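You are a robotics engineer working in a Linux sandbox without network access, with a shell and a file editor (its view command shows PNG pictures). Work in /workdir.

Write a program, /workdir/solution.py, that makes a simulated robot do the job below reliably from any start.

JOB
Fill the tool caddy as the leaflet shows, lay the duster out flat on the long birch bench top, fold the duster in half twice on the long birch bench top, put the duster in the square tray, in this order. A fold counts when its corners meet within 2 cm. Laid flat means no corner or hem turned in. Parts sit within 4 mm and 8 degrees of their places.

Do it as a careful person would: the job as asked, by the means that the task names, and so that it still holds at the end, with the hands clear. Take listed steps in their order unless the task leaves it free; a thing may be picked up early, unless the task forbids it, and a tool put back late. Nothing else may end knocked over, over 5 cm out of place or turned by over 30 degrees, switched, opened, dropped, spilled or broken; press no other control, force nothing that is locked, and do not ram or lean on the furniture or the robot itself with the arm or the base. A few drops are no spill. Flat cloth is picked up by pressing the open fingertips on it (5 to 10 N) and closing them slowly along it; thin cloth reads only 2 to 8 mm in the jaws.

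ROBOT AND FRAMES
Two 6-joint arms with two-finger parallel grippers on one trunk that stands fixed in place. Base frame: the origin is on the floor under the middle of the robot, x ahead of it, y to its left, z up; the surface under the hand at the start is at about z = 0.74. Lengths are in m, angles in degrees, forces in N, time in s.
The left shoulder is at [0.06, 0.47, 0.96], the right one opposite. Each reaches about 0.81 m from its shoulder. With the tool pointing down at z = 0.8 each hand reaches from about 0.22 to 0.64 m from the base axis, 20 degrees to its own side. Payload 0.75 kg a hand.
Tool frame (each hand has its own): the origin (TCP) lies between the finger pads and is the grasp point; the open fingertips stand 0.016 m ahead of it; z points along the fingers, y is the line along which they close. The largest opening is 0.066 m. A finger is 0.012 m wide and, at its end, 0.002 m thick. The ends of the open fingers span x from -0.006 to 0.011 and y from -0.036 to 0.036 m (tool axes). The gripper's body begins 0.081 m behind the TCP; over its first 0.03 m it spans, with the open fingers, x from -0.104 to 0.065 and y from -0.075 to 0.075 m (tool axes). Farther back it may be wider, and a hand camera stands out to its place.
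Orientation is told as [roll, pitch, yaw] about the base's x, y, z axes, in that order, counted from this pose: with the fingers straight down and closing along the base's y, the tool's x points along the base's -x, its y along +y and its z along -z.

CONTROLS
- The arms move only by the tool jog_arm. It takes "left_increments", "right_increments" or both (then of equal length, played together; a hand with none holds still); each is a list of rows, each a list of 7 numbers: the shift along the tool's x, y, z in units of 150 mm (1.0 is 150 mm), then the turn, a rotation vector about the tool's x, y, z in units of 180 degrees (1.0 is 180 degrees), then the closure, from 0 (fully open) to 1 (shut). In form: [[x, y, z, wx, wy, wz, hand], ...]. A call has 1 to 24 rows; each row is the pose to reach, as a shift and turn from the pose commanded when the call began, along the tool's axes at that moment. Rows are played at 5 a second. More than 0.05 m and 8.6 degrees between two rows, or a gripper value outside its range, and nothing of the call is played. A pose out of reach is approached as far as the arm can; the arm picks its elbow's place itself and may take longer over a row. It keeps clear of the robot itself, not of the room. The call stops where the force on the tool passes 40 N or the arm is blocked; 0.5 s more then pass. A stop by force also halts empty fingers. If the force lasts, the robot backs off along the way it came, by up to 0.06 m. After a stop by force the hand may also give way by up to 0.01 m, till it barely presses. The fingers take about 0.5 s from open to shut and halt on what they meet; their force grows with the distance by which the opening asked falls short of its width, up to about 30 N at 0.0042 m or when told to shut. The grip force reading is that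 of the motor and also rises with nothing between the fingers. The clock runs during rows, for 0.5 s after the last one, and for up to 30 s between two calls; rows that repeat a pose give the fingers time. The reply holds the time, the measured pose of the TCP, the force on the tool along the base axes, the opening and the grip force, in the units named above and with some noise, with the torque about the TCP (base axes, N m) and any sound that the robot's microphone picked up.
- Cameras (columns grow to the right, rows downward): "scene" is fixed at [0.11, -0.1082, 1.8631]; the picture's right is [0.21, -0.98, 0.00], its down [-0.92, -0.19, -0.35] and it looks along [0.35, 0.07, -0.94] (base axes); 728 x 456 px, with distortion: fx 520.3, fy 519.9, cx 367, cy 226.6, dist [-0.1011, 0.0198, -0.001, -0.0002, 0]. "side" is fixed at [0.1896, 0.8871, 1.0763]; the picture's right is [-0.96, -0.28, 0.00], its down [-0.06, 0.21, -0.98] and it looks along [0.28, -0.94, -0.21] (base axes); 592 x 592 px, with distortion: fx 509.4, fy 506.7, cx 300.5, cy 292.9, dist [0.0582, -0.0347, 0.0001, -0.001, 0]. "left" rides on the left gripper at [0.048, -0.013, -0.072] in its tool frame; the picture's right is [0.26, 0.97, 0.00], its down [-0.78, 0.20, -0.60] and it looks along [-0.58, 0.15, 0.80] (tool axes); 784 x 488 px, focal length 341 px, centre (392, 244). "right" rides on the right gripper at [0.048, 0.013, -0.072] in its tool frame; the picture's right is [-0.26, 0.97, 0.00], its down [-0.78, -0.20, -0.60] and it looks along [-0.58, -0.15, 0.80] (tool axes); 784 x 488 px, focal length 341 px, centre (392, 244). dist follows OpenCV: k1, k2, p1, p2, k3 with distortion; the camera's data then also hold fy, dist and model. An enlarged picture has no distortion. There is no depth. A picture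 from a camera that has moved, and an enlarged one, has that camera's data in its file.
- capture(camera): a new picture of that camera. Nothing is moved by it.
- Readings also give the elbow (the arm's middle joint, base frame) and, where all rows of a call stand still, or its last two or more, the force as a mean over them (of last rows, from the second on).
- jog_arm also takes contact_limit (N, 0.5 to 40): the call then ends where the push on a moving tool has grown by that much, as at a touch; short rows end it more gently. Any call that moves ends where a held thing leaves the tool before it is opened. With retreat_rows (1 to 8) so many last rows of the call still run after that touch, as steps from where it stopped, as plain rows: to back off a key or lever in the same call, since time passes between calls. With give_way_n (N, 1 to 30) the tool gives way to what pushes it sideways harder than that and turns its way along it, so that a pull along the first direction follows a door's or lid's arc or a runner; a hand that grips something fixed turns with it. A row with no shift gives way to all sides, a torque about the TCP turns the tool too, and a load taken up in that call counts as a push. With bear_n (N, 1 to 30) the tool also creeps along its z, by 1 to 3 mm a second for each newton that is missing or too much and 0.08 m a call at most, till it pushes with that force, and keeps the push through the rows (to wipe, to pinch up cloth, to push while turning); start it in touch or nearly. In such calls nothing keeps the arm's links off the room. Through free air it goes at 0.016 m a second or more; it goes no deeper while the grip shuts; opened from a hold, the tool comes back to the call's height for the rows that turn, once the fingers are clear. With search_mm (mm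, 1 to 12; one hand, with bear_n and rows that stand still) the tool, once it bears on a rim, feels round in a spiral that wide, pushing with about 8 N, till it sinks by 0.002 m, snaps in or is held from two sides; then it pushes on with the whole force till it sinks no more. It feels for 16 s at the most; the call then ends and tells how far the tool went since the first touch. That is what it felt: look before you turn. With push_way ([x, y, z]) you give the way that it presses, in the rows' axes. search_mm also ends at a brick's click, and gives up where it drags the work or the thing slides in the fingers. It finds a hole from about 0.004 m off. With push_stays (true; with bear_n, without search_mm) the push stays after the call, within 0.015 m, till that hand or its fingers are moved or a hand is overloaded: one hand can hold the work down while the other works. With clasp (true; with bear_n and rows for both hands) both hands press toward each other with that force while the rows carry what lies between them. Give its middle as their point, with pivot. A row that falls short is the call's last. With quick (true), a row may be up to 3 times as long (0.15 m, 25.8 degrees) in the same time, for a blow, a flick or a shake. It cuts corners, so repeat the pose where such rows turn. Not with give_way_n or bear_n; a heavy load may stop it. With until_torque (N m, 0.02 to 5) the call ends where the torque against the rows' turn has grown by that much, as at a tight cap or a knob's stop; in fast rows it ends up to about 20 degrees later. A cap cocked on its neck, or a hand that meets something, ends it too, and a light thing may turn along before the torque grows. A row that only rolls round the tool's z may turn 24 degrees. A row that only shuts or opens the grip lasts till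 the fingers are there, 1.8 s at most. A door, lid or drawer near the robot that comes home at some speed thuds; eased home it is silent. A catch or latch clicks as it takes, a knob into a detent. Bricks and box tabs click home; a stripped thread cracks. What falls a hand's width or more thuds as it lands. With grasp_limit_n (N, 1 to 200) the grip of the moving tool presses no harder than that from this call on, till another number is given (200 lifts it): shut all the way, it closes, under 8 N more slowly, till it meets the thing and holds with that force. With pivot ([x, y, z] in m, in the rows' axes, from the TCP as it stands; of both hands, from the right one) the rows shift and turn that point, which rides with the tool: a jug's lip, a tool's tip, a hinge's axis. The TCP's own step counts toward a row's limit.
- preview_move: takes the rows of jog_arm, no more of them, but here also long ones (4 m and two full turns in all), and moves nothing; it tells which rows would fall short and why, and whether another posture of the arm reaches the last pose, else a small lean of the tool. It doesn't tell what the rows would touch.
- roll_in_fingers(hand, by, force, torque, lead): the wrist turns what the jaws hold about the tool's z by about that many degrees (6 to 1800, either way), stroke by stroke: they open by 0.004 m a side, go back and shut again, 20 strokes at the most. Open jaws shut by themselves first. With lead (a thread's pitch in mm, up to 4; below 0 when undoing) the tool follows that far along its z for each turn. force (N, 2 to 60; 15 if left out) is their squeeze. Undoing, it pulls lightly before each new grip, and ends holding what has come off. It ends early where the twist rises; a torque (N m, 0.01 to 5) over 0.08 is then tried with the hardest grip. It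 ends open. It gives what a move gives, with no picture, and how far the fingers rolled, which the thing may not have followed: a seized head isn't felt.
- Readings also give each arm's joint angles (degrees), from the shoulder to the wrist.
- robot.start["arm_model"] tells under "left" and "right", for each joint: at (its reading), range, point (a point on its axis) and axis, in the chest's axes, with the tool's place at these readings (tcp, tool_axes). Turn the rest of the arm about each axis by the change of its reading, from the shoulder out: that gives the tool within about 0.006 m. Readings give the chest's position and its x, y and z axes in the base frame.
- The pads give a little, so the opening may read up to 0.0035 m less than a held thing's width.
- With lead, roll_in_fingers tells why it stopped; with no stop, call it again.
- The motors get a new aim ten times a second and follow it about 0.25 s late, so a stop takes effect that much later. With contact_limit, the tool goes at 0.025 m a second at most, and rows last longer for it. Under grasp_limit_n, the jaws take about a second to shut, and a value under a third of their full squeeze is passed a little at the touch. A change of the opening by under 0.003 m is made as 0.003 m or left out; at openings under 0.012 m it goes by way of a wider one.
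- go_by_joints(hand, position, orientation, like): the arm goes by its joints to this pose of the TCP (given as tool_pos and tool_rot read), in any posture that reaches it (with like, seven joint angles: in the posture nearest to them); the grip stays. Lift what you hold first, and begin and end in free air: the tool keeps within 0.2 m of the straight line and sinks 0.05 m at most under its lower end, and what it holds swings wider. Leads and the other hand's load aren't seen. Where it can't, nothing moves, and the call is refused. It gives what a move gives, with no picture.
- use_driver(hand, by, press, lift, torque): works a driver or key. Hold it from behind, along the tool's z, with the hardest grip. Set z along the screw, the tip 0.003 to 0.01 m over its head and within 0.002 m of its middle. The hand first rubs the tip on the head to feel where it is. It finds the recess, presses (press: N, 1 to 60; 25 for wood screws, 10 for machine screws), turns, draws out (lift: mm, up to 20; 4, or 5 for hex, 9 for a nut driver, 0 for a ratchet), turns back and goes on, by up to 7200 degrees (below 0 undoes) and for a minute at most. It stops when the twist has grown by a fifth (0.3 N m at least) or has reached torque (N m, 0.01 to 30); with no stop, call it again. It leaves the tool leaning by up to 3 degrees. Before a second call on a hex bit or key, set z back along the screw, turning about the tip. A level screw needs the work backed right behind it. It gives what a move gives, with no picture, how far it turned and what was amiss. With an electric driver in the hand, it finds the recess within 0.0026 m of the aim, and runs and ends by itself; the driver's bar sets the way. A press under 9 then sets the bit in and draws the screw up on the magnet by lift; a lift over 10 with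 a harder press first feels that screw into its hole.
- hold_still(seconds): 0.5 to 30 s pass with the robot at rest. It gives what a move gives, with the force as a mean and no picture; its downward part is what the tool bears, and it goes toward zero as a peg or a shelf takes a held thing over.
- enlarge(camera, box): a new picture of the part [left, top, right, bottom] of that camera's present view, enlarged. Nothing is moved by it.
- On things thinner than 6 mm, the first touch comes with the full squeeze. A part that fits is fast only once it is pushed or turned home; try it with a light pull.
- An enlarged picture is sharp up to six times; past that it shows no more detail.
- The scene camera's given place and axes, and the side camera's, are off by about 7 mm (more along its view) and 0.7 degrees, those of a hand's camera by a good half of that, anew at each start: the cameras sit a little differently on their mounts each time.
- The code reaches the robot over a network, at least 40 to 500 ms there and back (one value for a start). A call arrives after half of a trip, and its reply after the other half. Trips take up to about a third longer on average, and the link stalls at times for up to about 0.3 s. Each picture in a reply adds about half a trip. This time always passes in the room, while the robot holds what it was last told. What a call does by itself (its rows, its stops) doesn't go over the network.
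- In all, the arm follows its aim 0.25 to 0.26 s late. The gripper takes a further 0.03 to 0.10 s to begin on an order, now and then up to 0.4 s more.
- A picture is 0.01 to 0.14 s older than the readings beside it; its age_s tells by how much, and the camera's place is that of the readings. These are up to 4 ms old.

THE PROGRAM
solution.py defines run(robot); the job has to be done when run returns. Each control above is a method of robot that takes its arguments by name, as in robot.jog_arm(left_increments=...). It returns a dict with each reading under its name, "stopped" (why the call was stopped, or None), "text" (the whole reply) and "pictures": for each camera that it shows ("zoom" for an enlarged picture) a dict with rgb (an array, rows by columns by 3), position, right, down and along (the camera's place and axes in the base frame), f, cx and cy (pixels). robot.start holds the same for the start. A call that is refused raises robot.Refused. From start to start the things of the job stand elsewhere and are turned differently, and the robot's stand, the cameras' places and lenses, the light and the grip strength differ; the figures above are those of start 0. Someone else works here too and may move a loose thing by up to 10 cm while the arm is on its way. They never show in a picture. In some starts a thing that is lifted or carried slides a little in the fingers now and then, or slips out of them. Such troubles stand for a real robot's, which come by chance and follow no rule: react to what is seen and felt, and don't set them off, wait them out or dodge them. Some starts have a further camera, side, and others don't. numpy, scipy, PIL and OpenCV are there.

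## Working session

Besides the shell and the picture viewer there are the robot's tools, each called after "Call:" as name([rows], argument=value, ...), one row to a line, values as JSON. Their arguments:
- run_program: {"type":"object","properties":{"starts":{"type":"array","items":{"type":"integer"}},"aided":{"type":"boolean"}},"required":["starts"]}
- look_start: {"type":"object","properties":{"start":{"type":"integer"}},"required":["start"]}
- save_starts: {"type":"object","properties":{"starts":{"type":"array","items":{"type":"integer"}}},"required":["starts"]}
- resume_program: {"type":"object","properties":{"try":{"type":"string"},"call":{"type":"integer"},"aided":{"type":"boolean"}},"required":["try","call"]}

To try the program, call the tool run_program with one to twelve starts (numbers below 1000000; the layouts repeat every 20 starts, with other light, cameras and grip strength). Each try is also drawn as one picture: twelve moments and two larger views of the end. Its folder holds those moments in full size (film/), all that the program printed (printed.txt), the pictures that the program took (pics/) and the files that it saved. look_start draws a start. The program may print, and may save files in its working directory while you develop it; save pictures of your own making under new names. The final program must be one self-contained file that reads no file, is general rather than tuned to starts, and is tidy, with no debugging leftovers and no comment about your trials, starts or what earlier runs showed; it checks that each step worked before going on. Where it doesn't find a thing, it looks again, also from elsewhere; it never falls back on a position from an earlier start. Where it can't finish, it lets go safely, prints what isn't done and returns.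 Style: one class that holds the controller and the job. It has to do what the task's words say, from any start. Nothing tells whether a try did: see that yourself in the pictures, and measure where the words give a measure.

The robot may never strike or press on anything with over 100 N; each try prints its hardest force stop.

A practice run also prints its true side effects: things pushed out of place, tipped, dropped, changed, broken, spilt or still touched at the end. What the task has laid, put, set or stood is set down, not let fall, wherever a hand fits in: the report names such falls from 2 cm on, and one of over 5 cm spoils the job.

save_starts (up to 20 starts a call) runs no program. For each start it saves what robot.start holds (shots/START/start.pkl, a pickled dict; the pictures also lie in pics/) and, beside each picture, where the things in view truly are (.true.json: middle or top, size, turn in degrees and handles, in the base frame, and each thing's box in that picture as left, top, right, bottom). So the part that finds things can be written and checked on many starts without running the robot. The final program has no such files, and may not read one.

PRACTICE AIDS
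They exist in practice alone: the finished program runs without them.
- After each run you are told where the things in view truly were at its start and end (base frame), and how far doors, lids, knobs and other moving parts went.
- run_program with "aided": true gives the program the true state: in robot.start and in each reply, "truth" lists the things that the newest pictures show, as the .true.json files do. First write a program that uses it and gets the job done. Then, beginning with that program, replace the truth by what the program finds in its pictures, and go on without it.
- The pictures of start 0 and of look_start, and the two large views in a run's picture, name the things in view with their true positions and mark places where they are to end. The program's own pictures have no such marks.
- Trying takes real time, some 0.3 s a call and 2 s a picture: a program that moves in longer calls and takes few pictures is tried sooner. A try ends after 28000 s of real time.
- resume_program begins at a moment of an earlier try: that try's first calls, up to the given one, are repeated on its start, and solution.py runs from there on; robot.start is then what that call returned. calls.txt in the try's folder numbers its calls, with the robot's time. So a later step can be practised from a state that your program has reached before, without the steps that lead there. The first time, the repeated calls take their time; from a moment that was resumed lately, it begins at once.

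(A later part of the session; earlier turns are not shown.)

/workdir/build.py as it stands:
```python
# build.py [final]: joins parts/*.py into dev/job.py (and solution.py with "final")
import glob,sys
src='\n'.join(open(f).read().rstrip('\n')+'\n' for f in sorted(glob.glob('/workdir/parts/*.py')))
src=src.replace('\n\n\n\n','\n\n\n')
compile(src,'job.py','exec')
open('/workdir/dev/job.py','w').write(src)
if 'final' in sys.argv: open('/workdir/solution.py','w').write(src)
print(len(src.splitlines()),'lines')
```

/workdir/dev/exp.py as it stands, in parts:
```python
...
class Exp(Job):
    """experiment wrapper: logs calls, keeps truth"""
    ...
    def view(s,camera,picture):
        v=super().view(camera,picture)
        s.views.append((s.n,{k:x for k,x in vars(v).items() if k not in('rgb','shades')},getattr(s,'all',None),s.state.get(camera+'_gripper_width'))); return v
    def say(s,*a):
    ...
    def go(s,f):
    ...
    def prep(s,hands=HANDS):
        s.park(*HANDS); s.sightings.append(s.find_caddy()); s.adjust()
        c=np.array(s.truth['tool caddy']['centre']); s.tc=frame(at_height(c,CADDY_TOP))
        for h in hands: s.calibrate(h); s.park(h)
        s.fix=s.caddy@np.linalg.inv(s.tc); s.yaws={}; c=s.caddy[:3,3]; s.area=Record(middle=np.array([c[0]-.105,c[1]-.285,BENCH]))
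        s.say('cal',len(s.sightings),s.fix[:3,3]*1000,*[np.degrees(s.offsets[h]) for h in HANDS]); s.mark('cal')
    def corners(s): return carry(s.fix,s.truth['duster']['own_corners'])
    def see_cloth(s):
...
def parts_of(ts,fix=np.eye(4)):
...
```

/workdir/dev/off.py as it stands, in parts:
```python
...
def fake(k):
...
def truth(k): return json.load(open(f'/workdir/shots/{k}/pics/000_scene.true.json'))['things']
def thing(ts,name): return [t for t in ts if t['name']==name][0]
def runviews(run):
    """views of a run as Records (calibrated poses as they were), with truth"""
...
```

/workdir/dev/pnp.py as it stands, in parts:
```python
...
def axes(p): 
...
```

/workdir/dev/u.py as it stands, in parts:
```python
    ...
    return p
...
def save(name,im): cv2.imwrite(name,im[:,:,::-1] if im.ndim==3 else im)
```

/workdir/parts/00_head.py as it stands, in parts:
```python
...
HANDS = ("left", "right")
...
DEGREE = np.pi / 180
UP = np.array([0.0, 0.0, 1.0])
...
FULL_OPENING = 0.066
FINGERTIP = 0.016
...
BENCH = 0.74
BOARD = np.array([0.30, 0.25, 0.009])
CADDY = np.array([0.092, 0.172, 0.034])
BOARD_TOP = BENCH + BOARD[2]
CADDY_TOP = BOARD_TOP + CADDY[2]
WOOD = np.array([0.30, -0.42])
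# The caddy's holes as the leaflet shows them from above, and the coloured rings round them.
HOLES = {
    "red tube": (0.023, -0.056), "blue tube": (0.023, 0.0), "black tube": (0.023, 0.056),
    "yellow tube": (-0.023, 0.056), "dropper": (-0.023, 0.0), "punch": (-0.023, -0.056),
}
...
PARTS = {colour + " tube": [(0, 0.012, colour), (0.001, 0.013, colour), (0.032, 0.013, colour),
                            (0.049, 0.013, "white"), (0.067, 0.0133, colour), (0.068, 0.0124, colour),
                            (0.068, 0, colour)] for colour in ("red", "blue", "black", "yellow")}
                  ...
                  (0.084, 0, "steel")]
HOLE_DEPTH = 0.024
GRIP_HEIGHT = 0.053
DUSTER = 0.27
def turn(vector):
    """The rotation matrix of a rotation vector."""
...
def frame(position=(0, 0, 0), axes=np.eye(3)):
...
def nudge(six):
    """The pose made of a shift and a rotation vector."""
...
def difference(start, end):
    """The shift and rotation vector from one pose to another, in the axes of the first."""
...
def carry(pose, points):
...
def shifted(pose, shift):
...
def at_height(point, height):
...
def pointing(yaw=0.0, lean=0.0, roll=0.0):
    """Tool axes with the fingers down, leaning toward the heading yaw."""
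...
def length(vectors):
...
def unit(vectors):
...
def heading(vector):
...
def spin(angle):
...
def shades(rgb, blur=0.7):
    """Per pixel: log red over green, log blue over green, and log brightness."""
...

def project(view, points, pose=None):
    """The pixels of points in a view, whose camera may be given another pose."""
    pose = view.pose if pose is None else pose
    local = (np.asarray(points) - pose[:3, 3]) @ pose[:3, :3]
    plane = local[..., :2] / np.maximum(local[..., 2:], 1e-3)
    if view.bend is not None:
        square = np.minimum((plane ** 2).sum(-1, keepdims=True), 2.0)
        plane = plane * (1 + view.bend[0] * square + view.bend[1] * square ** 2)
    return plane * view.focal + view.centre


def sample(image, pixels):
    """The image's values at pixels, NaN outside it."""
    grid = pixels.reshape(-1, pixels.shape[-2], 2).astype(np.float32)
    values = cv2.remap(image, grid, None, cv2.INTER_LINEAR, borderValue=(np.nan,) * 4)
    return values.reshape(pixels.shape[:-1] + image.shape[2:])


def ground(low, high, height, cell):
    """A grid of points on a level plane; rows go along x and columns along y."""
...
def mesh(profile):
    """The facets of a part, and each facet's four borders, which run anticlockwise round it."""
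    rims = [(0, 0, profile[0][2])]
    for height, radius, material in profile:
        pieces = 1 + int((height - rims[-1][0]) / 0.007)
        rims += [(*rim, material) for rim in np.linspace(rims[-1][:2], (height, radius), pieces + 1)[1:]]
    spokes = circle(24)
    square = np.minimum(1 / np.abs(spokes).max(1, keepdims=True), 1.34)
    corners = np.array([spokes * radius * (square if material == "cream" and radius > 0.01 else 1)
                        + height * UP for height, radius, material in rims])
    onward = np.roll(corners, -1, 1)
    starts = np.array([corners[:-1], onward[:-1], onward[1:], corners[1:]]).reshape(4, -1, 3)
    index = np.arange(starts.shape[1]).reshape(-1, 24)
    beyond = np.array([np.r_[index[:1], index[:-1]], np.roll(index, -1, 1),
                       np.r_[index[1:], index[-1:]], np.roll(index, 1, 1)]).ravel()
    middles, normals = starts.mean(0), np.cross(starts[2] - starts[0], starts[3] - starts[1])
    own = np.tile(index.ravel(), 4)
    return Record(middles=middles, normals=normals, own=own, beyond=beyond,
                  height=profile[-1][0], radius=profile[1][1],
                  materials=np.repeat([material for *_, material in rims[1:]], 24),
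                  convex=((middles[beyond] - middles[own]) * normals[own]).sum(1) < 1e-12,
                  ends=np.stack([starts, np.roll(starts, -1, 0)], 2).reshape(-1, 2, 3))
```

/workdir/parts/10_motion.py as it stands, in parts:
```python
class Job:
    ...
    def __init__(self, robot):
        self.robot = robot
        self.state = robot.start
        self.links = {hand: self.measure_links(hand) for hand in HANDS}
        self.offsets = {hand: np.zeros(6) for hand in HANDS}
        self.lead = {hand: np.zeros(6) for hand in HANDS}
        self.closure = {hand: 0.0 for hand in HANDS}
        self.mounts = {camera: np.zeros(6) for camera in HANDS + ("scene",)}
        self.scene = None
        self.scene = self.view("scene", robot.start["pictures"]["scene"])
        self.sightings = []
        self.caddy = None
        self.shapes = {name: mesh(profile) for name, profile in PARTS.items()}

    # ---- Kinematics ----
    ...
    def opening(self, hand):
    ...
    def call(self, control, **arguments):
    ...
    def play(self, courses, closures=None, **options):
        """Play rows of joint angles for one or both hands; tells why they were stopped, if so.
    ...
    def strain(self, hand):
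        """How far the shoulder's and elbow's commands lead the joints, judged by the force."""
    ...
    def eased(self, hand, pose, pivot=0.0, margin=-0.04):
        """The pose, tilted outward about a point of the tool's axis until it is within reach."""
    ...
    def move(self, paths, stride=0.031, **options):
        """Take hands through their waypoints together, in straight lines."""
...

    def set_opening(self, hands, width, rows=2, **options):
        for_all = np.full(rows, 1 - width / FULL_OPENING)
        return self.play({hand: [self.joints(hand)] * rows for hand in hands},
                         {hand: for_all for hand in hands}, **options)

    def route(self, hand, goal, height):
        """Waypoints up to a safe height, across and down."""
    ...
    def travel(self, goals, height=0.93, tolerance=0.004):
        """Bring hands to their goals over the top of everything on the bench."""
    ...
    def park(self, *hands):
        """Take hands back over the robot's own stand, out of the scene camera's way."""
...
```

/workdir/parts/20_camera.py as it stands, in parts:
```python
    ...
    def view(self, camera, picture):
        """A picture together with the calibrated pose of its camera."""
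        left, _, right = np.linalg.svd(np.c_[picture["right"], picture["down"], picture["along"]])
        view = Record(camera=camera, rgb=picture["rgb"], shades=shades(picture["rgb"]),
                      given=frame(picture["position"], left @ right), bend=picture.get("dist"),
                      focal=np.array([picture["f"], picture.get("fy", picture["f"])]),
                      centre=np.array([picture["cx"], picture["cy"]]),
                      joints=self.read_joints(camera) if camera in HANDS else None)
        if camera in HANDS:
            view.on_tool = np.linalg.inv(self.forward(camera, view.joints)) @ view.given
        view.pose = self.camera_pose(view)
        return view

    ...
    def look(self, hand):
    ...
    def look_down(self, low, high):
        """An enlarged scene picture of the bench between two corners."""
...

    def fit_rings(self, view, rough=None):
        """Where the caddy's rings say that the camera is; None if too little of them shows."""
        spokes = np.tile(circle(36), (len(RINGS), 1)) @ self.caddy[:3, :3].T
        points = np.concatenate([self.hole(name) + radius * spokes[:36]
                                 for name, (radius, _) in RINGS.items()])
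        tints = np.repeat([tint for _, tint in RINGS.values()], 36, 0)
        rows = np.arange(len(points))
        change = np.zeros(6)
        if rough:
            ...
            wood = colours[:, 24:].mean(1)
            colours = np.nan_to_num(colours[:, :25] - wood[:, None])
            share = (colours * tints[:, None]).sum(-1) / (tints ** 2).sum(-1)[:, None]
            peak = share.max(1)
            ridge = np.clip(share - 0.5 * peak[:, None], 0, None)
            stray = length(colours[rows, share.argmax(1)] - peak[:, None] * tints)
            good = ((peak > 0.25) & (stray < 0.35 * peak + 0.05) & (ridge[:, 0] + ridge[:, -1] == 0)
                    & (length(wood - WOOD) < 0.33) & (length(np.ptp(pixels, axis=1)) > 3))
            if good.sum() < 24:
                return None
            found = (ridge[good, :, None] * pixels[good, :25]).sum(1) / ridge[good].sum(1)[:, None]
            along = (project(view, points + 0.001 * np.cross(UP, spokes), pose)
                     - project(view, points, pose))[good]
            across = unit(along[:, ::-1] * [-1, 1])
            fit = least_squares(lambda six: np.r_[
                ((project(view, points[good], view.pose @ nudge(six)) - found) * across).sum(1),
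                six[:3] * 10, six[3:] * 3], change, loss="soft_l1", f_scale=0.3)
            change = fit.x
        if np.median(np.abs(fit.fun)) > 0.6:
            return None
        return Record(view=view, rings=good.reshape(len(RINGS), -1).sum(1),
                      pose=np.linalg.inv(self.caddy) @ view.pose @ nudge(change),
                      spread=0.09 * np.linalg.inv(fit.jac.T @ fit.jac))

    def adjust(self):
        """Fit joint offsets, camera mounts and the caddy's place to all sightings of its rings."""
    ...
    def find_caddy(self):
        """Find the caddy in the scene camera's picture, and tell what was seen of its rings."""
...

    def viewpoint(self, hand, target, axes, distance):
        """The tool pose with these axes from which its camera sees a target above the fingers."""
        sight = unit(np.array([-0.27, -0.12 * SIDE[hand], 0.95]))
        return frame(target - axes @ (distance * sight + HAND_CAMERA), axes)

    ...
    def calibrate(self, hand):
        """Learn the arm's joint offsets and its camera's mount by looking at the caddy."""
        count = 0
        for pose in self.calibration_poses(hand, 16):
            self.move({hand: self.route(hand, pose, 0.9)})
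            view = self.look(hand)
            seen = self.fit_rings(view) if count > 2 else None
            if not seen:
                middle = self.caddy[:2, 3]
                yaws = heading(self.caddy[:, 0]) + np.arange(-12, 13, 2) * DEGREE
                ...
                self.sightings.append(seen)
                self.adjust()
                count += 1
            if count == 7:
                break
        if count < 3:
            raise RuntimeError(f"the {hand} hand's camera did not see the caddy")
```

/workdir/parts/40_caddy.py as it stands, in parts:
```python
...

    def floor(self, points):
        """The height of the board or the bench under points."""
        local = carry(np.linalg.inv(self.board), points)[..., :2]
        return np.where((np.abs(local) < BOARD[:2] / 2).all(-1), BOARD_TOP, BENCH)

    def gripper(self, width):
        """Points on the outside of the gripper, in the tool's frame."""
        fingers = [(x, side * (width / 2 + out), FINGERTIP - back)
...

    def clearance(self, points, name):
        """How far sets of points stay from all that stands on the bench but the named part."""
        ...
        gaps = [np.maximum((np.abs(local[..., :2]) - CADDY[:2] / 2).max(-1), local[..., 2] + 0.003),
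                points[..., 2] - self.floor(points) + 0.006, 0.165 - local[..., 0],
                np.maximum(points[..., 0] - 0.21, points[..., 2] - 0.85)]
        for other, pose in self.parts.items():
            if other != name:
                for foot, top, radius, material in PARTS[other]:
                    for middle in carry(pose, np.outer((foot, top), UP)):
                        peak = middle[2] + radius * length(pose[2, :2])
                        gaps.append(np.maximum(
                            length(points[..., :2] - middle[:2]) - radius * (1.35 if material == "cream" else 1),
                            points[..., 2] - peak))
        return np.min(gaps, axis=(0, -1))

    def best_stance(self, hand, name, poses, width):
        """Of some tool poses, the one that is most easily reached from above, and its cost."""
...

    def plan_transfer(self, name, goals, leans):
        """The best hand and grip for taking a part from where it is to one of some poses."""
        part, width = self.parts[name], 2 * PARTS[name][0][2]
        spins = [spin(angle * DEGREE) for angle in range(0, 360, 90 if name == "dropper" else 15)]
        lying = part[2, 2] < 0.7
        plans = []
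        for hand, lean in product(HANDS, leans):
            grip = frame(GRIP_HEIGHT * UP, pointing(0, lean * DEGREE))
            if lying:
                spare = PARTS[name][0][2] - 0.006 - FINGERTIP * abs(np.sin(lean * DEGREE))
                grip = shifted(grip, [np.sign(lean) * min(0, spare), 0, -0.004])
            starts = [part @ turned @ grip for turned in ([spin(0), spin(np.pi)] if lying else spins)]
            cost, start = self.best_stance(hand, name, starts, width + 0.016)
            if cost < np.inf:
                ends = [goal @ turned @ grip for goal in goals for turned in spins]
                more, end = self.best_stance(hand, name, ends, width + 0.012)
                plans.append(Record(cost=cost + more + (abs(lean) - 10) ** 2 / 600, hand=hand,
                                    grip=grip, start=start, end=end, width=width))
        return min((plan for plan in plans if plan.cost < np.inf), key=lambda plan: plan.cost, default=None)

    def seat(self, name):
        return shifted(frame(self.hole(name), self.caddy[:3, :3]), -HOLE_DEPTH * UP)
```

```bash
cd /workdir && python - <<'E'
s=open('parts/00_head.py').read()
s=s.replace('''HOLE_DEPTH =''','''# Materials: their tint, how pale it may look, and the range of their brightness (see shades).
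MATERIALS = {
    "red": (1.15, 0.05, 0.4, 3.8, 5.2), "blue": (-0.68, 0.72, 0.5, 4.0, 5.3),
    "yellow": (0.22, -1.22, 0.55, 4.0, 5.3), "teal": (-0.82, -0.03, 0.5, 4.0, 5.1),
    "black": (0.02, 0.01, 0, 3.0, 4.2), "white": (0.02, -0.04, 0, 5.15, 6.0),
    "cream": (0.09, -0.34, 0.85, 4.6, 5.5), "steel": (0.01, -0.04, 0, 4.2, 5.1),
}
HOLE_DEPTH =''')
s=s.replace('''def project(view''','''def likeness(colours, materials):
    """From 0 to 1, how well shades fit rows of the table of materials."""
    materials = np.asarray(materials)
    tint, bright = materials[..., :2], colours[..., 2]
    share = np.clip((colours[..., :2] * tint).sum(-1) / (tint ** 2).sum(-1), materials[..., 2], 1.15)
    hue = length(colours[..., :2] - share[..., None] * tint) / (0.11 + 0.08 * length(tint))
    light = (bright - np.clip(bright, materials[..., 3], materials[..., 4])) / 0.25
    return np.nan_to_num(np.exp(-(hue ** 2 + light ** 2) / 2))


def project(view''')
s=s.replace('''    grid = pixels.reshape(-1, pixels.shape[-2], 2).astype(np.float32)
    values = cv2.remap(image, grid, None, cv2.INTER_LINEAR, borderValue=(np.nan,) * 4)
    return values.reshape(pixels.shape[:-1] + image.shape[2:])
''','''    count = pixels.size // 2
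    grid = np.resize(pixels.astype(np.float32), (count // 1000 + 1, 1000, 2))
    values = cv2.remap(image, grid, None, cv2.INTER_LINEAR, borderValue=(np.nan,) * 4)
    return values.reshape(-1, *image.shape[2:])[:count].reshape(pixels.shape[:-1] + image.shape[2:])
''')
a=s.index("    own = np.tile(index.ravel(), 4)")
s=s[:a]+'''    own = np.tile(index.ravel(), 4)
    materials = np.repeat([MATERIALS[material] for *_, material in rims[1:]], 24, 0)
    return Record(height=profile[-1][0], radius=profile[1][1], middles=middles, normals=normals,
                  own=own, beyond=beyond, materials=materials[own],
                  differ=(materials[own] != materials[beyond]).any(1),
                  convex=((middles[beyond] - middles[own]) * normals[own]).sum(1) < 1e-12,
                  ends=np.stack([starts, np.roll(starts, -1, 0)], 2).reshape(-1, 2, 3))
'''
open('parts/00_head.py','w').write(s)
s=open('parts/10_motion.py').read()
s=s.replace("        self.caddy = None\n","        self.caddy = None\n        self.chance = np.random.default_rng(1)\n")
open('parts/10_motion.py','w').write(s)
s=open('parts/20_camera.py').read()
s=s.replace('''shades=shades(picture["rgb"]),
''','''shades=shades(picture["rgb"]), blurred={},
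''')
open('parts/20_camera.py','w').write(s)
s=open('dev/exp.py').read()
s=s.replace("not in('rgb','shades')","not in('rgb','shades','blurred')")
open('dev/exp.py','w').write(s)
s=open('dev/off.py').read()
s=s.replace("v.n=n;","v.n=n; v.blurred={};")
open('dev/off.py','w').write(s)
E
cat > parts/30_parts.py <<'E'

    # ---- Seeing the parts ----

    def match(self, view, name, poses, blur):
        """For each pose, how well the part's silhouette and colour changes lie on edges of a picture."""
        if blur not in view.blurred:
            view.blurred[blur] = cv2.GaussianBlur(view.shades, (0, 0), 0.7 * blur)
        shape = self.shapes[name]
        eyes = np.einsum("ki,kij->kj", view.pose[:3, 3] - poses[:, :3, 3], poses[:, :3, :3])
        front = eyes @ shape.normals.T > (shape.middles * shape.normals).sum(1)
        which, border = np.nonzero(front[:, shape.own] & np.where(front[:, shape.beyond], shape.differ,
                                                                 shape.convex))
        ends = project(view, shape.ends[border] @ poses[which, :3, :3].transpose(0, 2, 1)
                       + poses[which, None, :3, 3])
        along = ends[:, 1] - ends[:, 0]
        inward = unit(along[:, ::-1] * [1, -1])
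        inner, outer, deep, beyond = (
            sample(image, ends.mean(1) + way * inward) for image, way in (
                (view.blurred[blur], blur), (view.blurred[blur], -blur),
                (view.shades, blur + 2), (view.shades, -blur - 2)))
        contrast = np.nan_to_num(length((inner - outer) * [1, 1, 0.6]))
        materials = shape.materials[border]
        fits = (0.15 + 0.85 * likeness(deep, materials)) * (1 - 0.6 * likeness(beyond, materials))
        weights = length(along)
        return (np.bincount(which, weights * fits * contrast / (contrast + 0.15), len(poses))
                / np.bincount(which, weights, len(poses)))

    def refine(self, view, name, pose, doubt, rounds=14):
        """Improve a part's pose by a random search within six doubts, told in the part's own frame."""
        scale = view.focal[0] / length(view.pose[:3, 3] - pose[:3, 3])
        best, spread = np.zeros(6), np.eye(6)
        for left in range(rounds - 1, -1, -1):
            blur = int(np.clip(scale * max(doubt[:3]) * (left / rounds) ** 2, 1, 10))
            trials = self.chance.multivariate_normal(best, spread, 64)
            poses = pose @ np.array([nudge(trial * doubt) for trial in trials])
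            scores = self.match(view, name, poses, blur) - 0.002 * length(trials) ** 2
            steps = trials[np.argsort(-scores)[:10]] - best
            best, spread = best + steps.mean(0), 0.3 * spread + 0.07 * steps.T @ steps
        pose = pose @ nudge(best * doubt)
        return Record(pose=pose, score=self.match(view, name, pose[None], 2)[0])

    def resting_doubt(self, pose, shift, angle):
        """The doubts of a part that can only slide and turn on what it rests on."""
        upward = np.abs(pose[2, :3]) > 0.7
        return np.r_[np.where(upward, 0.0003, shift), np.where(upward, angle, 0.002)]

    def locate(self, view, name, low, high, lying):
        """The best place for a standing or a lying part between two corners of a picture."""
        shape, dropper = self.shapes[name], name == "dropper"
        mark, material = (0.04, "teal") if name == "punch" else (0.06, name.split()[0])
        spots = ground(low, high, 0, 0.003).reshape(-1, 3)
        spots[:, 2] = self.floor(spots) + (shape.radius if lying else mark)
        fits = likeness(sample(view.shades, project(view, spots)), MATERIALS["white" if dropper else material])
        spots = spots[np.argsort(-fits)[:np.clip((fits > 0.4).sum(), 5, 2500)]]
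        poses = np.array([frame(spot - mark * axes[:, 2], axes) for axes in [
            turn(yaw * DEGREE * UP) @ turn([0, -np.pi / 2 * lying, 0])
            for yaw in (range(0, 360, 15) if lying else range(0, 90, 15) if dropper else [0])]
            for spot in spots])
        blur = int(np.clip(0.0025 * view.focal[0] / length(view.pose[:3, 3] - spots[0]), 2, 10))
        scores = np.concatenate([self.match(view, name, poses[first:first + 1000], blur)
                                 for first in range(0, len(poses), 1000)])
        found = []
        for _ in range(3):
            pose = poses[scores.argmax()]
            found.append(self.refine(view, name, pose, self.resting_doubt(pose, 0.002, 0.1), 9))
            scores[length(poses[:, :3, 3] - pose[:3, 3]) < 0.015] = 0
        return max(found, key=lambda seen: seen.score)
E
python - <<'E'
s=open('/workdir/parts/40_caddy.py').read()
a=s.index("    def floor"); b=s.index("    def gripper")
s=s[:a]+'''    def floor(self, points):
        """The height of the caddy, the board or the bench under points."""
        return np.select([(np.abs(carry(np.linalg.inv(pose), points)[..., :2]) < size[:2] / 2).all(-1)
                          for pose, size in ((self.caddy, CADDY), (self.board, BOARD))],
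                         [CADDY_TOP, BOARD_TOP], BENCH)

'''+s[b:]
open('/workdir/parts/40_caddy.py','w').write(s)
E
python build.py; cat > t8.py <<'E'
import sys; sys.path.insert(0,"/workdir/dev")
from off import *
from exp import parts_of
j=fake(7)
for k in range(20,32):
    vs,keep,log=runviews(f'013_start{k}'); v=vs[2]; P=parts_of(truth(k-20),keep['fix']); j.caddy=keep['caddy']; j.board=shifted(j.caddy,[-.085,0,0]); c=j.caddy[:2,3]; o=[]; t=time.time()
    for n in PARTS:
        r=[j.locate(v,n,c-(.27,.36),c+(.1,.2),ly) for ly in ((0,1) if k in(22,26,28,31) else (0,))]
        for f in r:
            e=length(f.pose[:3,3]-P[n][:3,3])*1000; a=np.degrees(heading(f.pose[:,0])-heading(P[n][:,0]))
            o.append(f"{f.score:.2f}/{e:.1f}"+(f"/{(a+45)%90-45:.0f}d" if n=='dropper' else ''))
        o.append('|')
    print(k,*o,f'{time.time()-t:.1f}s')
E
python t8.py
```

```text
895 lines
20 0.44/0.3 | 0.36/1.2 | 0.35/1.6 | 0.40/0.4 | 0.59/0.4/0d | 0.52/0.8 | 1.9s
21 0.58/0.1 | 0.45/0.2 | 0.48/0.2 | 0.52/0.2 | 0.52/0.6/1d | 0.55/0.3 | 2.0s
22 0.38/1.0 0.25/72.2 | 0.36/20.8 0.74/2.1 | 0.21/2.3 0.28/92.5 | 0.40/0.9 0.31/72.0 | 0.42/1.1/4d 0.28/107.7/10d | 0.47/2.3 0.23/50.1 | 11.3s
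23 0.45/1.3 | 0.43/2.3 | 0.34/2.2 | 0.51/1.0 | 0.58/0.6/1d | 0.53/1.4 | 2.0s
24 0.43/0.2 | 0.40/0.5 | 0.31/0.5 | 0.49/0.4 | 0.52/0.8/1d | 0.54/0.4 | 2.1s
25 0.39/1.3 | 0.41/2.4 | 0.29/0.6 | 0.44/2.2 | 0.57/0.5/0d | 0.52/0.7 | 1.9s
26 0.41/1.0 0.30/70.7 | 0.31/20.6 0.75/2.2 | 0.36/0.3 0.24/62.7 | 0.45/0.3 0.33/72.3 | 0.57/0.6/1d 0.29/294.2/-27d | 0.54/0.1 0.26/50.4 | 12.0s
27 0.58/0.5 | 0.56/0.6 | 0.48/0.3 | 0.58/0.5 | 0.49/0.8/-1d | 0.58/1.0 | 1.9s
28 0.42/0.2 0.31/70.9 | 0.30/18.9 0.79/1.8 | 0.39/0.2 0.27/70.5 | 0.44/0.1 0.32/70.7 | 0.59/0.7/1d 0.27/261.0/20d | 0.53/0.1 0.32/29.8 | 12.4s
29 0.59/0.3 | 0.39/0.5 | 0.45/0.2 | 0.57/0.4 | 0.52/1.9/-4d | 0.55/0.4 | 1.8s
30 0.52/0.4 | 0.41/0.3 | 0.33/0.2 | 0.45/0.2 | 0.59/1.0/-1d | 0.55/0.4 | 1.6s
31 0.56/0.2 0.30/43.5 | 0.40/0.6 0.28/69.5 | 0.40/0.1 0.29/45.3 | 0.60/0.4 0.34/42.5 | 0.52/0.5/-0d 0.29/16.7/-10d | 0.53/0.3 0.39/47.1 | 12.4s
```

```bash
cd /workdir && python - <<'E'
s=open('parts/30_parts.py').read()
s=s.replace('''        weights = length(along)
''','''        aslant = np.minimum(length(unit(eyes)[:, :2]) / 0.45, 1) ** 2
        weights = length(along) * np.where(shape.differ[border], aslant[which] + 0.01, 1)
''')
open('parts/30_parts.py','w').write(s)
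E
python build.py; cat > t8.py <<'E'
import sys; sys.path.insert(0,"/workdir/dev")
from off import *
from exp import parts_of
import copy
j=fake(7)
for k in [20,22,23,25,26,27,30]:
    vs,keep,log=runviews(f'013_start{k}'); v=vs[2]; P=parts_of(truth(k-20),keep['fix']); j.caddy=keep['caddy']; j.board=shifted(j.caddy,[-.085,0,0]); c=j.caddy[:2,3]; o=[]; t=time.time()
    for n in PARTS:
        f=j.locate(v,n,c-(.27,.36),c+(.1,.2),int(P[n][2,2]<.5)); e=length(f.pose[:3,3]-P[n][:3,3])*1000
        m=np.zeros(v.rgb.shape[:2],np.uint8); cv2.fillConvexPoly(m,cv2.convexHull(np.int32(project(v,carry(P[n],j.shapes[n].middles)))),1); m=cv2.dilate(m,np.ones((9,9)))
        w=copy.copy(v); w.rgb=v.rgb.copy(); w.rgb[m>0]=np.median(v.rgb[(cv2.dilate(m,np.ones((15,15)))>m)],0); w.shades=shades(w.rgb); w.blurred={}
        g=[j.locate(w,n,c-(.27,.36),c+(.1,.2),ly).score for ly in (0,1)]
        o.append(f"{f.score:.2f}/{e:.1f} ({g[0]:.2f} {g[1]:.2f})")
    print(k,*o,f'{time.time()-t:.1f}s')
E
python t8.py
```

```text
896 lines
20 0.57/0.3 (0.16 0.13) 0.50/0.3 (0.17 0.13) 0.42/0.4 (0.18 0.14) 0.56/0.5 (0.25 0.23) 0.58/0.3 (0.16 0.26) 0.56/0.7 (0.28 0.17) 14.5s
22 0.49/0.3 (0.17 0.25) 0.74/2.1 (0.15 0.10) 0.21/0.3 (0.15 0.28) 0.50/0.4 (0.25 0.23) 0.40/0.6 (0.28 0.28) 0.49/1.0 (0.14 0.10) 14.2s
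23 0.69/0.6 (0.22 0.15) 0.61/2.2 (0.15 0.11) 0.47/1.5 (0.30 0.20) 0.78/1.5 (0.25 0.27) 0.57/0.6 (0.18 0.28) 0.56/1.0 (0.23 0.13) 13.9s
25 0.53/0.6 (0.20 0.16) 0.59/2.3 (0.16 0.15) 0.39/0.2 (0.30 0.23) 0.58/2.0 (0.25 0.24) 0.57/0.6 (0.20 0.30) 0.55/0.6 (0.23 0.15) 13.7s
26 0.56/0.9 (0.09 0.12) 0.75/2.2 (0.13 0.12) 0.44/0.5 (0.13 0.12) 0.54/0.1 (0.30 0.23) 0.56/0.4 (0.26 0.29) 0.58/0.1 (0.15 0.13) 13.9s
27 0.59/0.5 (0.14 0.16) 0.56/0.6 (0.10 0.12) 0.47/0.3 (0.16 0.17) 0.58/0.6 (0.25 0.24) 0.49/0.8 (0.20 0.20) 0.58/0.8 (0.12 0.12) 13.6s
30 0.56/0.3 (0.13 0.14) 0.46/0.2 (0.06 0.10) 0.39/0.1 (0.15 0.20) 0.55/0.4 (0.27 0.23) 0.59/1.1 (0.25 0.19) 0.57/0.4 (0.14 0.13) 12.5s
```

```bash
cd /workdir && rm -f v/a.png; cat > t9.py <<'E'
import sys; sys.path.insert(0,"/workdir/dev")
from off import *
np.set_printoptions(precision=2,suppress=True,linewidth=200,floatmode='fixed',sign=' ')
T=[]
for k in range(20,32):
    vs,keep,log=runviews(f'013_start{k}'); v=vs[3]; c=keep['caddy'][:2,3]; ts=truth(k-20); tr=carry(keep['fix'],thing(ts,'square tray')['top'])
    bd=np.nanmedian(sample(v.shades,project(v,ground(c-(.22,.11),c+(-.06,.11),BOARD_TOP,.01))).reshape(-1,3),0)
    q=sample(v.shades,project(v,ground(tr[:2]-.095,tr[:2]+.095,.744,.01))).reshape(-1,3)-[*(bd[:2]-(-.03,.05)),0]
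    print(k,bd,'tray',np.nanpercentile(q,5,0),np.nanpercentile(q,95,0),np.isnan(q[:,0]).mean().round(2))
    g=ground(c-(.34,.88),c+(.2,.2),BENCH,.003)[::-1,::-1]; T.append(np.nan_to_num(sample(v.rgb.astype(np.float32),project(v,g))).astype(np.uint8)[:180,:360])
save('v/a.png',np.vstack([np.hstack(T[i:i+4]) for i in (0,4,8)]))
E
python t9.py
```

```text
20 [-0.03  0.05  4.84] tray [-0.14  0.11  4.69] [-0.07  0.18  4.97] 0.0
21 [-0.01  0.06  4.85] tray [-0.20  0.16  4.56] [-0.12  0.22  4.80] 0.0
22 [ 0.07 -0.02  4.89] tray [-0.13  0.10  4.84] [-0.07  0.15  5.16] 0.0
23 [-0.05  0.09  4.88] tray [-0.14  0.13  4.73] [-0.09  0.18  4.99] 0.0
24 [ 0.00  0.02  4.83] tray [-0.20  0.15  4.57] [-0.12  0.22  4.81] 0.0
25 [-0.06  0.10  4.91] tray [-0.11  0.09  4.86] [-0.05  0.16  5.11] 0.0
26 [-0.00  0.03  4.89] tray [-0.13  0.09  4.78] [-0.07  0.16  5.03] 0.0
27 [ 0.02  0.04  4.81] tray [-0.22  0.18  4.57] [-0.16  0.23  4.78] 0.0
28 [-0.05  0.07  4.86] tray [-0.17  0.13  4.69] [-0.09  0.21  5.02] 0.0
29 [-0.02  0.09  4.82] tray [-0.19  0.16  4.55] [-0.11  0.22  4.77] 0.0
30 [-0.02  0.06  4.76] tray [-0.21  0.19  4.56] [-0.14  0.24  4.81] 0.0
31 [-0.06  0.05  4.83] tray [-0.20  0.19  4.56] [-0.14  0.23  4.79] 0.0
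```

View /workdir/v/a.png

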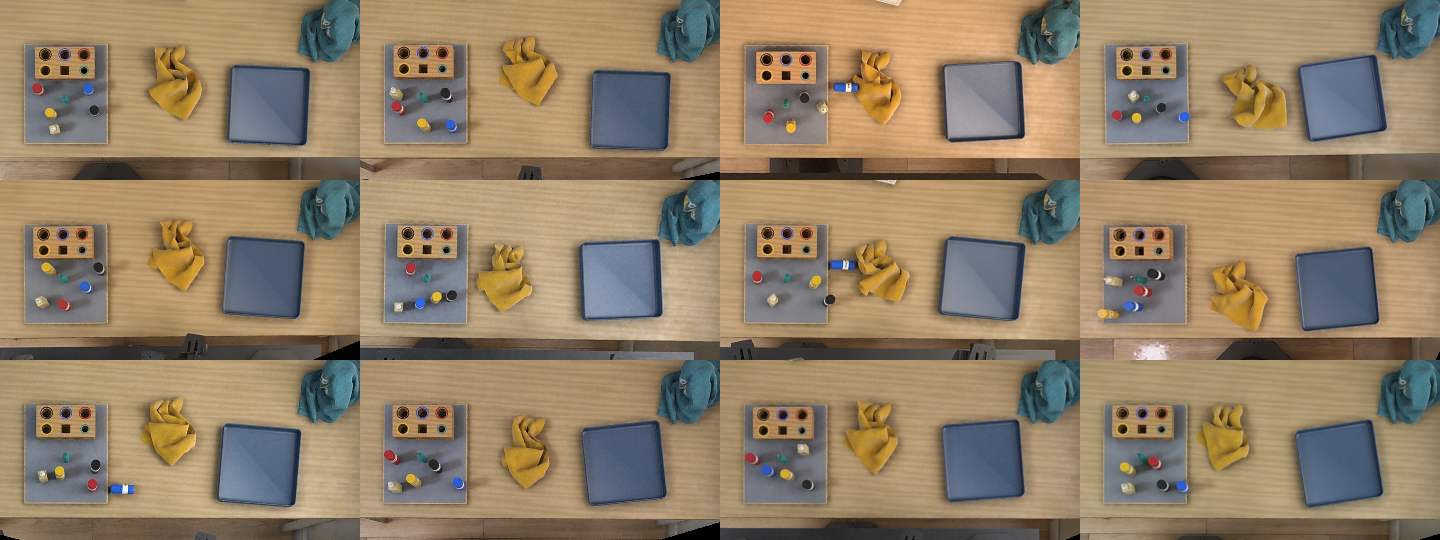

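```bash
cd /workdir && python - <<'E'
s=open('parts/00_head.py').read()
s=s.replace('''WOOD = np.array([0.30, -0.42])
''','''TRAY = np.array([0.23, 0.23, 0.025])
WOOD = np.array([0.28, -0.42])
GREY = np.array([-0.03, 0.05])
''').replace('GRIP_HEIGHT = 0.053','GRIP_HEIGHT = 0.05')
open('parts/00_head.py','w').write(s)

s=open('parts/10_motion.py').read()
s=s.replace('''        self.scene = None
''','''        self.casts = {camera: np.zeros(3, np.float32) for camera in self.mounts}
        self.scene = None
''').replace("        self.caddy = None\n","        self.caddy = self.board = self.tray = self.cloth = None\n        self.parts = {}\n")
s=s.replace('''    def set_opening(self''','''    def creep(self, hand, spot, shift):
        """Shift a spot of the tool a little; sideways by swinging the wrist, which has least play."""
        pose = self.pose(hand)
        point = carry(pose, spot)
        lever = point - carry(pose, -self.links[hand].hand * UP)
        swing = turn(np.cross(UP, shift) / min(lever[2], -0.15))
        axes = swing @ pose[:3, :3]
        step = difference(pose, frame(point + shift - axes @ spot, axes))
        count = 1 + int(length(shift) / 0.003)
        return self.call("jog_arm", **{hand + "_increments": [
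            [*map(float, np.r_[step[:3] / 0.15, step[3:] / np.pi] * row / count), self.closure[hand]]
            for row in range(1, count + 1)]})["stopped"]

    def lower(self, hand, spot, target, tolerance, gate=0.0):
        """Lower a spot of the tool to a target in small steps; tells how far above it that ended.

        The spot is kept over the target, and passes the height `gate` only once it is well so.
        It ends early where the arm no longer follows, which means a light touch.
        """
        lag, waits = 0.0, 0
        miss = target - carry(self.pose(hand), spot)
        for _ in range(30):
            height, aside = -miss[2], at_height(miss, 0)
            if height < 0.0015 or lag > 0.012:
                break
            down = min(np.clip(0.5 * abs(height - gate), 0.003, 0.012), height + 0.001)
            if height < gate - 0.003:
                aside *= length(aside) > 0.002
            elif height < gate + 0.006 and length(aside) > tolerance and waits < 5:
                down, waits = 0.0005, waits + 1
            if self.creep(hand, spot, 0.7 * aside - down * UP):
                break
            miss = target - carry(self.pose(hand), spot)
            lag = max(0.0, lag + down - (height + miss[2]))
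        self.lead[hand][1:3] = self.strain(hand)
        return -miss[2]

    def set_opening(self''')
open('parts/10_motion.py','w').write(s)

s=open('parts/20_camera.py').read()
s=s.replace('''shades=shades(picture["rgb"]), blurred={},
''','''shades=shades(picture["rgb"]) - self.casts[camera],
                      blurred={},
''')
s=s.replace('''    def fit_rings(self, view, rough=None):''','''    def fit_rings(self, view, rough=None, doubt=(0.03, 0.1)):''')
s=s.replace("six[:3] * 10, six[3:] * 3], change","0.3 * six / np.repeat(doubt, 3)], change")
s=s.replace("if good.sum() < 24:","if good.sum() < (24 if doubt[0] > 0.01 else 9):")
s=s.replace('''                self.adjust()
                count += 1
''','''                self.adjust()
                count += 1
                if count == 1:
                    self.balance(view)
''')
s=s.replace('''    def viewpoint(self''','''    def balance(self, view):
        """Take the colour cast out of a camera's pictures, going by the grey board."""
        points = carry(self.board, ground(-0.45 * BOARD, 0.45 * BOARD, 0, 0.005))
        colours = sample(view.shades, project(view, points)).reshape(-1, 3)
        grey = colours[(length(colours[:, :2] - GREY) < 0.2) & (colours[:, 2] > 4.5), :2]
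        if len(grey) > 100:
            self.casts[view.camera][:2] += np.median(grey, 0) - GREY

    def find_rectangle(self, view, low, high, size, height, yaws):
        """The pose of a grey or bluish rectangle on the wooden bench; None if there is none."""
        cell = 0.0025
        grid = ground(low, high, height, cell)
        colours = sample(view.shades, project(view, grid))
        bluish = np.float32(np.nan_to_num(np.clip((colours[..., 1] - colours[..., 0] + 0.17) / 0.1, -1, 1)))
        offsets = np.moveaxis(np.mgrid[-85:86, -85:86], 0, -1) * cell
        best = (0.9, None)
        for yaw in yaws:
            out = (np.abs(offsets @ turn(yaw * UP)[:2, :2]) - size[:2] / 2).max(-1)
            inner, outer = (out < 0) & (out > -0.012), (out > 0) & (out < 0.012)
            scores = cv2.filter2D(bluish, -1, np.float32(inner / inner.sum() - outer / outer.sum()),
                                  borderType=cv2.BORDER_CONSTANT)
            if scores.max() > best[0]:
                best = (scores.max(), frame(grid.reshape(-1, 3)[scores.argmax()], turn(yaw * UP)))
        return best[1]

    def find_board(self):
        low, high = self.caddy[:2, 3] - 0.33, self.caddy[:2, 3] + (0.2, 0.33)
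        for _ in range(3):
            view = self.look_down(low, high)
            self.board = self.find_rectangle(view, low, high, BOARD - 0.01, BOARD_TOP,
                                             heading(self.caddy[:, 0]) + np.arange(-12, 13) * DEGREE)
            if self.board is not None:
                return self.balance(view)
        raise RuntimeError("the caddy's board was not found")

    def find_tray(self):
        low, high = (0.15, -0.85), (0.75, self.board[1, 3] - 0.15)
        for _ in range(3):
            self.tray = self.find_rectangle(self.look_down(low, high), low, high, TRAY, BENCH + 0.02,
                                            np.arange(-45, 45, 1.5) * DEGREE)
            if self.tray is not None:
                return
        raise RuntimeError("the tray was not found")

    def viewpoint(self''')
open('parts/20_camera.py','w').write(s)

s=open('parts/30_parts.py').read()
s=s.replace('''        ends = project(view, shape.ends[border] @ poses[which, :3, :3].transpose(0, 2, 1)
                       + poses[which, None, :3, 3])
''','''        points = shape.ends[border] @ poses[which, :3, :3].transpose(0, 2, 1) + poses[which, None, :3, 3]
        sunk = points[:, 0, 2] < self.floor(poses[:, :3, 3])[which] - 0.004
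        ends = project(view, points)
''').replace("aslant[which] + 0.01, 1)","aslant[which] + 0.01, 1) * ~sunk").replace("/ np.bincount(which, weights, len(poses)))","/ (np.bincount(which, weights, len(poses)) + 1e-6))")
s+='''
    def seat(self, name):
        return frame(self.hole(name) - HOLE_DEPTH * UP, self.caddy[:3, :3])

    def seated(self, name):
        return name in self.parts and length(self.parts[name][:3, 3] - self.seat(name)[:3, 3]) < 0.006

    def find_part(self, view, name, low, high):
        """The part's pose: where it was last seen if it is still there, else wherever it shows best."""
        found = []
        if name in self.parts:
            pose = self.seat(name) if self.seated(name) else self.parts[name]
            found.append(self.refine(view, name, pose, self.resting_doubt(pose, 0.002, 0.05), 9))
            found[0].score += 0.12
        if not found or found[0].score < 0.5:
            found += [self.locate(view, name, low, high, lying) for lying in (False, True)]
        best = max(found, key=lambda seen: seen.score)
        return best.pose if best.score > 0.27 else None

    def survey(self):
        """Find the parts and the duster in the scene camera's picture, looking farther for lost ones."""
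        self.park(*HANDS)
        lost = list(PARTS)
        for reach in ((0.19, 0.25), (0.25, 0.45), (0.3, 0.8)):
            low, high = self.board[:2, 3] - reach, self.board[:2, 3] + reach
            view = self.look_down(low, high)
            for name in list(lost):
                pose = self.find_part(view, name, low, high)
                if pose is not None:
                    self.parts[name] = pose
                    lost.remove(name)
            if not lost:
                break
        self.parts = {name: pose for name, pose in self.parts.items() if name not in lost}
'''
open('parts/30_parts.py','w').write(s)

s=open('parts/40_caddy.py').read()
s=s.replace("< size[:2] / 2).all(-1)\n                          for pose, size in ((self.caddy, CADDY), (self.board, BOARD))]","< size[:2] / 2).all(-1)\n                          for pose, size in ((self.caddy, CADDY), (self.board, BOARD + 0.01))]")
a=s.index("        for other, pose in self.parts.items():"); b=s.index("        return np.min(gaps")
s=s[:a]+'''        for other, pose in self.parts.items():
            for height, radius, material in PARTS[other] * (other != name):
                middle = carry(pose, height * UP)
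                gaps.append(np.maximum(
                    length(points[..., :2] - middle[:2]) - radius * (1.3 if material == "cream" else 1),
                    points[..., 2] - middle[2] - radius * length(pose[2, :2])))
'''+s[b:]
s=s.replace("points[..., 2] - self.floor(points) + 0.006","points[..., 2] - np.minimum(self.floor(points), BOARD_TOP) + 0.006")
a=s.index("    def plan_transfer")
s=s[:a]+'''    def plan_transfer(self, name, goals, leans):
        """The best hand and grip for taking a part from where it is to one of some poses."""
        part, radius = self.parts[name], self.shapes[name].radius
        spins = [spin(angle * DEGREE) for angle in range(0, 360, 90 if name == "dropper" else 15)]
        lying = part[2, 2] < 0.7
        plans = []
        for hand, lean in product(HANDS, np.array(leans) * DEGREE):
            grip = frame(GRIP_HEIGHT * UP, pointing(0, lean))
            if lying:
                spare = radius - 0.005 - FINGERTIP * abs(np.sin(lean))
                grip = shifted(grip, [np.sign(lean) * min(0, spare), 0, -0.004])
            starts = [part @ turned @ grip for turned in ([spin(0), spin(np.pi)] if lying else spins)]
            cost, start = self.best_stance(hand, name, starts, 2 * radius + 0.016)
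            if cost < np.inf:
                ends = [goal @ turned @ grip for goal in goals for turned in spins]
                more, end = self.best_stance(hand, name, ends, 2 * radius + 0.012)
                if end is not None:
                    plans.append(Record(cost=cost + more + 5 * (abs(lean) - 0.17) ** 2, hand=hand, name=name,
                                        start=start, goal=end @ np.linalg.inv(grip), width=2 * radius))
        return min((plan for plan in plans if plan.cost < np.inf), key=lambda plan: plan.cost, default=None)

    def free_spots(self, name):
        """Places on the board where a part can be stood clear of the others."""
        spots = carry(self.board, ground((-0.125, -0.1), (0.02, 0.101), 0, 0.04).reshape(-1, 3))
        room = self.clearance((spots + 0.012 * UP)[:, None], name)
        return [frame(spot) for spot in spots[room > 0.0175]]

    def holds(self, plan):
        return abs(self.opening(plan.hand) + 0.001 - plan.width) < 0.004

    def pick(self, plan):
        """Look at the part from just above, and take it if it is still as planned."""
        hand, name, part = plan.hand, plan.name, self.parts[plan.name]
        self.closure[hand] = 1 - (plan.width + 0.016) / FULL_OPENING
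        over = shifted(plan.start, UP * (0.035 + (self.shapes[name].height - GRIP_HEIGHT) * part[2, 2]))
        if self.travel({hand: self.eased(hand, over)}, 0.9):
            return False
        seen = self.refine(self.look(hand), name, part, self.resting_doubt(part, 0.004, 0.08))
        self.say('hover', name, round(seen.score, 2), difference(part, seen.pose) * 1000)
        if seen.score < 0.3 or length(seen.pose[:3, 3] - part[:3, 3]) > 0.012:
            return False
        start = shifted(plan.start, carry(seen.pose, GRIP_HEIGHT * UP) - carry(part, GRIP_HEIGHT * UP))
        if name == "dropper" or part[2, 2] < 0.7:
            start = seen.pose @ np.linalg.inv(part) @ plan.start
        self.move({hand: [shifted(start, UP * (self.pose(hand)[2, 3] - start[2, 3] - 0.01)),
                          shifted(start, 0.02 * UP)]}, stride=0.012)
        if self.lower(hand, np.zeros(3), start[:3, 3], 0.0012, 0.004) > 0.008:
            return False
        plan.held = np.linalg.inv(self.pose(hand)) @ seen.pose
        plan.held[1, 3] -= carry(plan.held, GRIP_HEIGHT * UP)[1]
        self.set_opening([hand], 0, 3, grasp_limit_n=22)
        return self.holds(plan)

    def see_held(self, plan):
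        """Measure how the part sits in the fingers; gives the picture, or None if it is not seen there."""
        view, tool = self.look(plan.hand), self.pose(plan.hand)
        middle = carry(plan.held, GRIP_HEIGHT * UP)
        across = np.abs(plan.held[1, :3]).argmax()
        tilts = [0.02, 0.02, 0.03 if plan.name == "dropper" else 0.002]
        tilts[across] = 0.05
        shifts = [0.002, 0.002, 0.002]
        seen = self.refine(view, plan.name, tool @ plan.held, np.r_[shifts, tilts], 24)
        held = np.linalg.inv(tool) @ seen.pose
        self.say('held', plan.name, round(seen.score, 2), difference(plan.held, held) * 1000)
        if seen.score < 0.2:
            return None
        plan.held = held
        return view

    def tool_for(self, plan, height):
        """The tool pose that holds the part upright, so high over its goal."""
        return shifted(plan.goal, height * UP) @ np.linalg.inv(plan.held)

    def insert(self, plan):
        """Bring the held part over its hole, aim by the hand's camera, and lower it to the bottom."""
        hand, name = plan.hand, plan.name
        self.move({hand: self.route(hand, self.tool_for(plan, HOLE_DEPTH + 0.025), 0.9)}, stride=0.025)
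        for _ in range(6):
            self.move({hand: self.tool_for(plan, HOLE_DEPTH + 0.012)}, stride=0.008)
            view = self.holds(plan) and self.see_held(plan)
            if not view:
                return False
            rings = self.fit_rings(view, doubt=(0.002, 0.004))
            seat = self.seat(name)[:3, 3]
            if rings:
                seat = carry(view.pose @ np.linalg.inv(self.caddy @ rings.pose), seat)
            self.say('rings', rings and rings.rings, (seat - self.seat(name)[:3, 3]) * 1000)
            plan.goal = frame(seat, plan.goal[:3, :3])
            miss = difference(plan.goal, self.pose(hand) @ plan.held)
            self.check('over', plan)
            if length(miss[:2]) > 0.006 or length(miss[3:]) > 2.5 * DEGREE:
                continue
            left = self.lower(hand, plan.held[:3, 3], seat, 0.0006, HOLE_DEPTH)
            self.check(f'lowered {left * 1000:.1f}', plan)
            if left < 0.008:
                return True
            self.move({hand: shifted(self.pose(hand), UP * (HOLE_DEPTH + 0.008 - left))}, stride=0.008)
        return False

    def release(self, plan):
        self.set_opening([plan.hand], plan.width + 0.012, 3)
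        self.move({plan.hand: self.eased(plan.hand, shifted(self.pose(plan.hand), 0.065 * UP))}, stride=0.015)

    def stand(self, plan):
        """Stand the held part upright at the plan's goal."""
        hand = plan.hand
        self.move({hand: self.route(hand, self.tool_for(plan, 0.025), 0.9)}, stride=0.025)
        if self.holds(plan):
            self.check('stand', plan)
            self.lower(hand, plan.held[:3, 3], plan.goal[:3, 3] - 0.003 * UP, 0.003)
            self.check('stood', plan)

    def fit_part(self, name):
        """One attempt to put a part in its hole, or else to stand it where it can be taken better."""
        plan = None
        if self.parts[name][2, 2] > 0.7:
            plan = self.plan_transfer(name, [self.seat(name)], range(0, 33, 4))
        direct = plan is not None
        plan = plan or self.plan_transfer(name, self.free_spots(name), [-65, -55, -45, 0, 20, 45, 55, 65])
        self.say('plan', name, direct, plan and (plan.hand, round(plan.cost, 1)))
        if plan is None:
            return
        if self.pick(plan):
            if not direct:
                self.stand(plan)
            elif not self.insert(plan) and self.holds(plan):
                plan.goal = self.parts[name] @ spin(0)
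                self.stand(plan)
            self.parts[name] = plan.goal
        self.release(plan)

    def fill_caddy(self):
        attempts = dict.fromkeys(PARTS, 0)
        while True:
            self.survey()
            due = [name for name in PARTS if name in self.parts and not self.seated(name)
                   and attempts[name] < 7]
            if not due:
                return
            attempts[due[0]] += 1
            self.fit_part(due[0])
'''
open('parts/40_caddy.py','w').write(s)

s=open('dev/exp.py').read()
s=s.replace("s.sightings.append(s.find_caddy()); s.adjust()\n","s.sightings.append(s.find_caddy()); s.adjust(); s.find_board(); s.find_tray()\n")
s=s.replace('''    def corners(s)''','''    def check(s,tag,plan):
        ts=[t for t in s.all if any(k in t['name'] for k in('tube','dropper','punch'))]
        P=s.pose(plan.hand)@plan.held; mid=carry(P,s.shapes[plan.name].height/2*UP); t=min(ts,key=lambda t:length(np.array(t['centre'])-mid))
        hole=np.array(s.truth['tool caddy']['centre'])+turn(np.radians(s.truth['tool caddy']['yaw']+90)*UP)@[*HOLES[plan.name],0]; hole[2]=.759
        e=mid-plan.goal[:3,3]; tr=np.array(t['centre'])-hole
        s.say(tag,'foot',(P[:3,3]-plan.goal[:3,3])*1000,'est-true',(e-tr)*1000,'tilt',round(np.degrees(np.arccos(P[2,2])),1),t['tilt'],'yaw',t['yaw'],'F',s.state[plan.hand+'_wrist_force'])
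    def survey(s):
        old=dict(s.parts); super().survey()
        T=parts_of(s.all,s.fix); s.say('survey',*[f"{n[:3]}:"+('LOST' if n not in s.parts else 'IN' if s.seated(n) else ('lie' if s.parts[n][2,2]<.7 else '')+(f"{length(carry(s.parts[n],.034*UP)-carry(T[n],.034*UP))*1000:.0f}" if n in T else '?')) for n in PARTS],s.truth['tool caddy']['centre'],s.truth['tool caddy']['yaw'])
    def corners(s)''')
open('dev/exp.py','w').write(s)
E
python build.py; cat > solution.py <<'E'
import sys; sys.path.insert(0,'/workdir/dev')
from exp import *
def main(s):
    s.prep(); s.say('board',(s.board[:3,3]-s.caddy[:3,3])*1000,'tray',(s.tray[:3,3]-carry(s.fix,s.truth['square tray'].get('top') or s.truth['square tray']['centre']))*1000,round(np.degrees(heading(s.tray[:,0]))),s.truth['square tray']['yaw'],[(c*100)[:2] for c in s.casts.values()]); s.fill_caddy(); s.mark('filled')
def run(robot): Exp(robot).go(main)
E
```

```text
1136 lines
```

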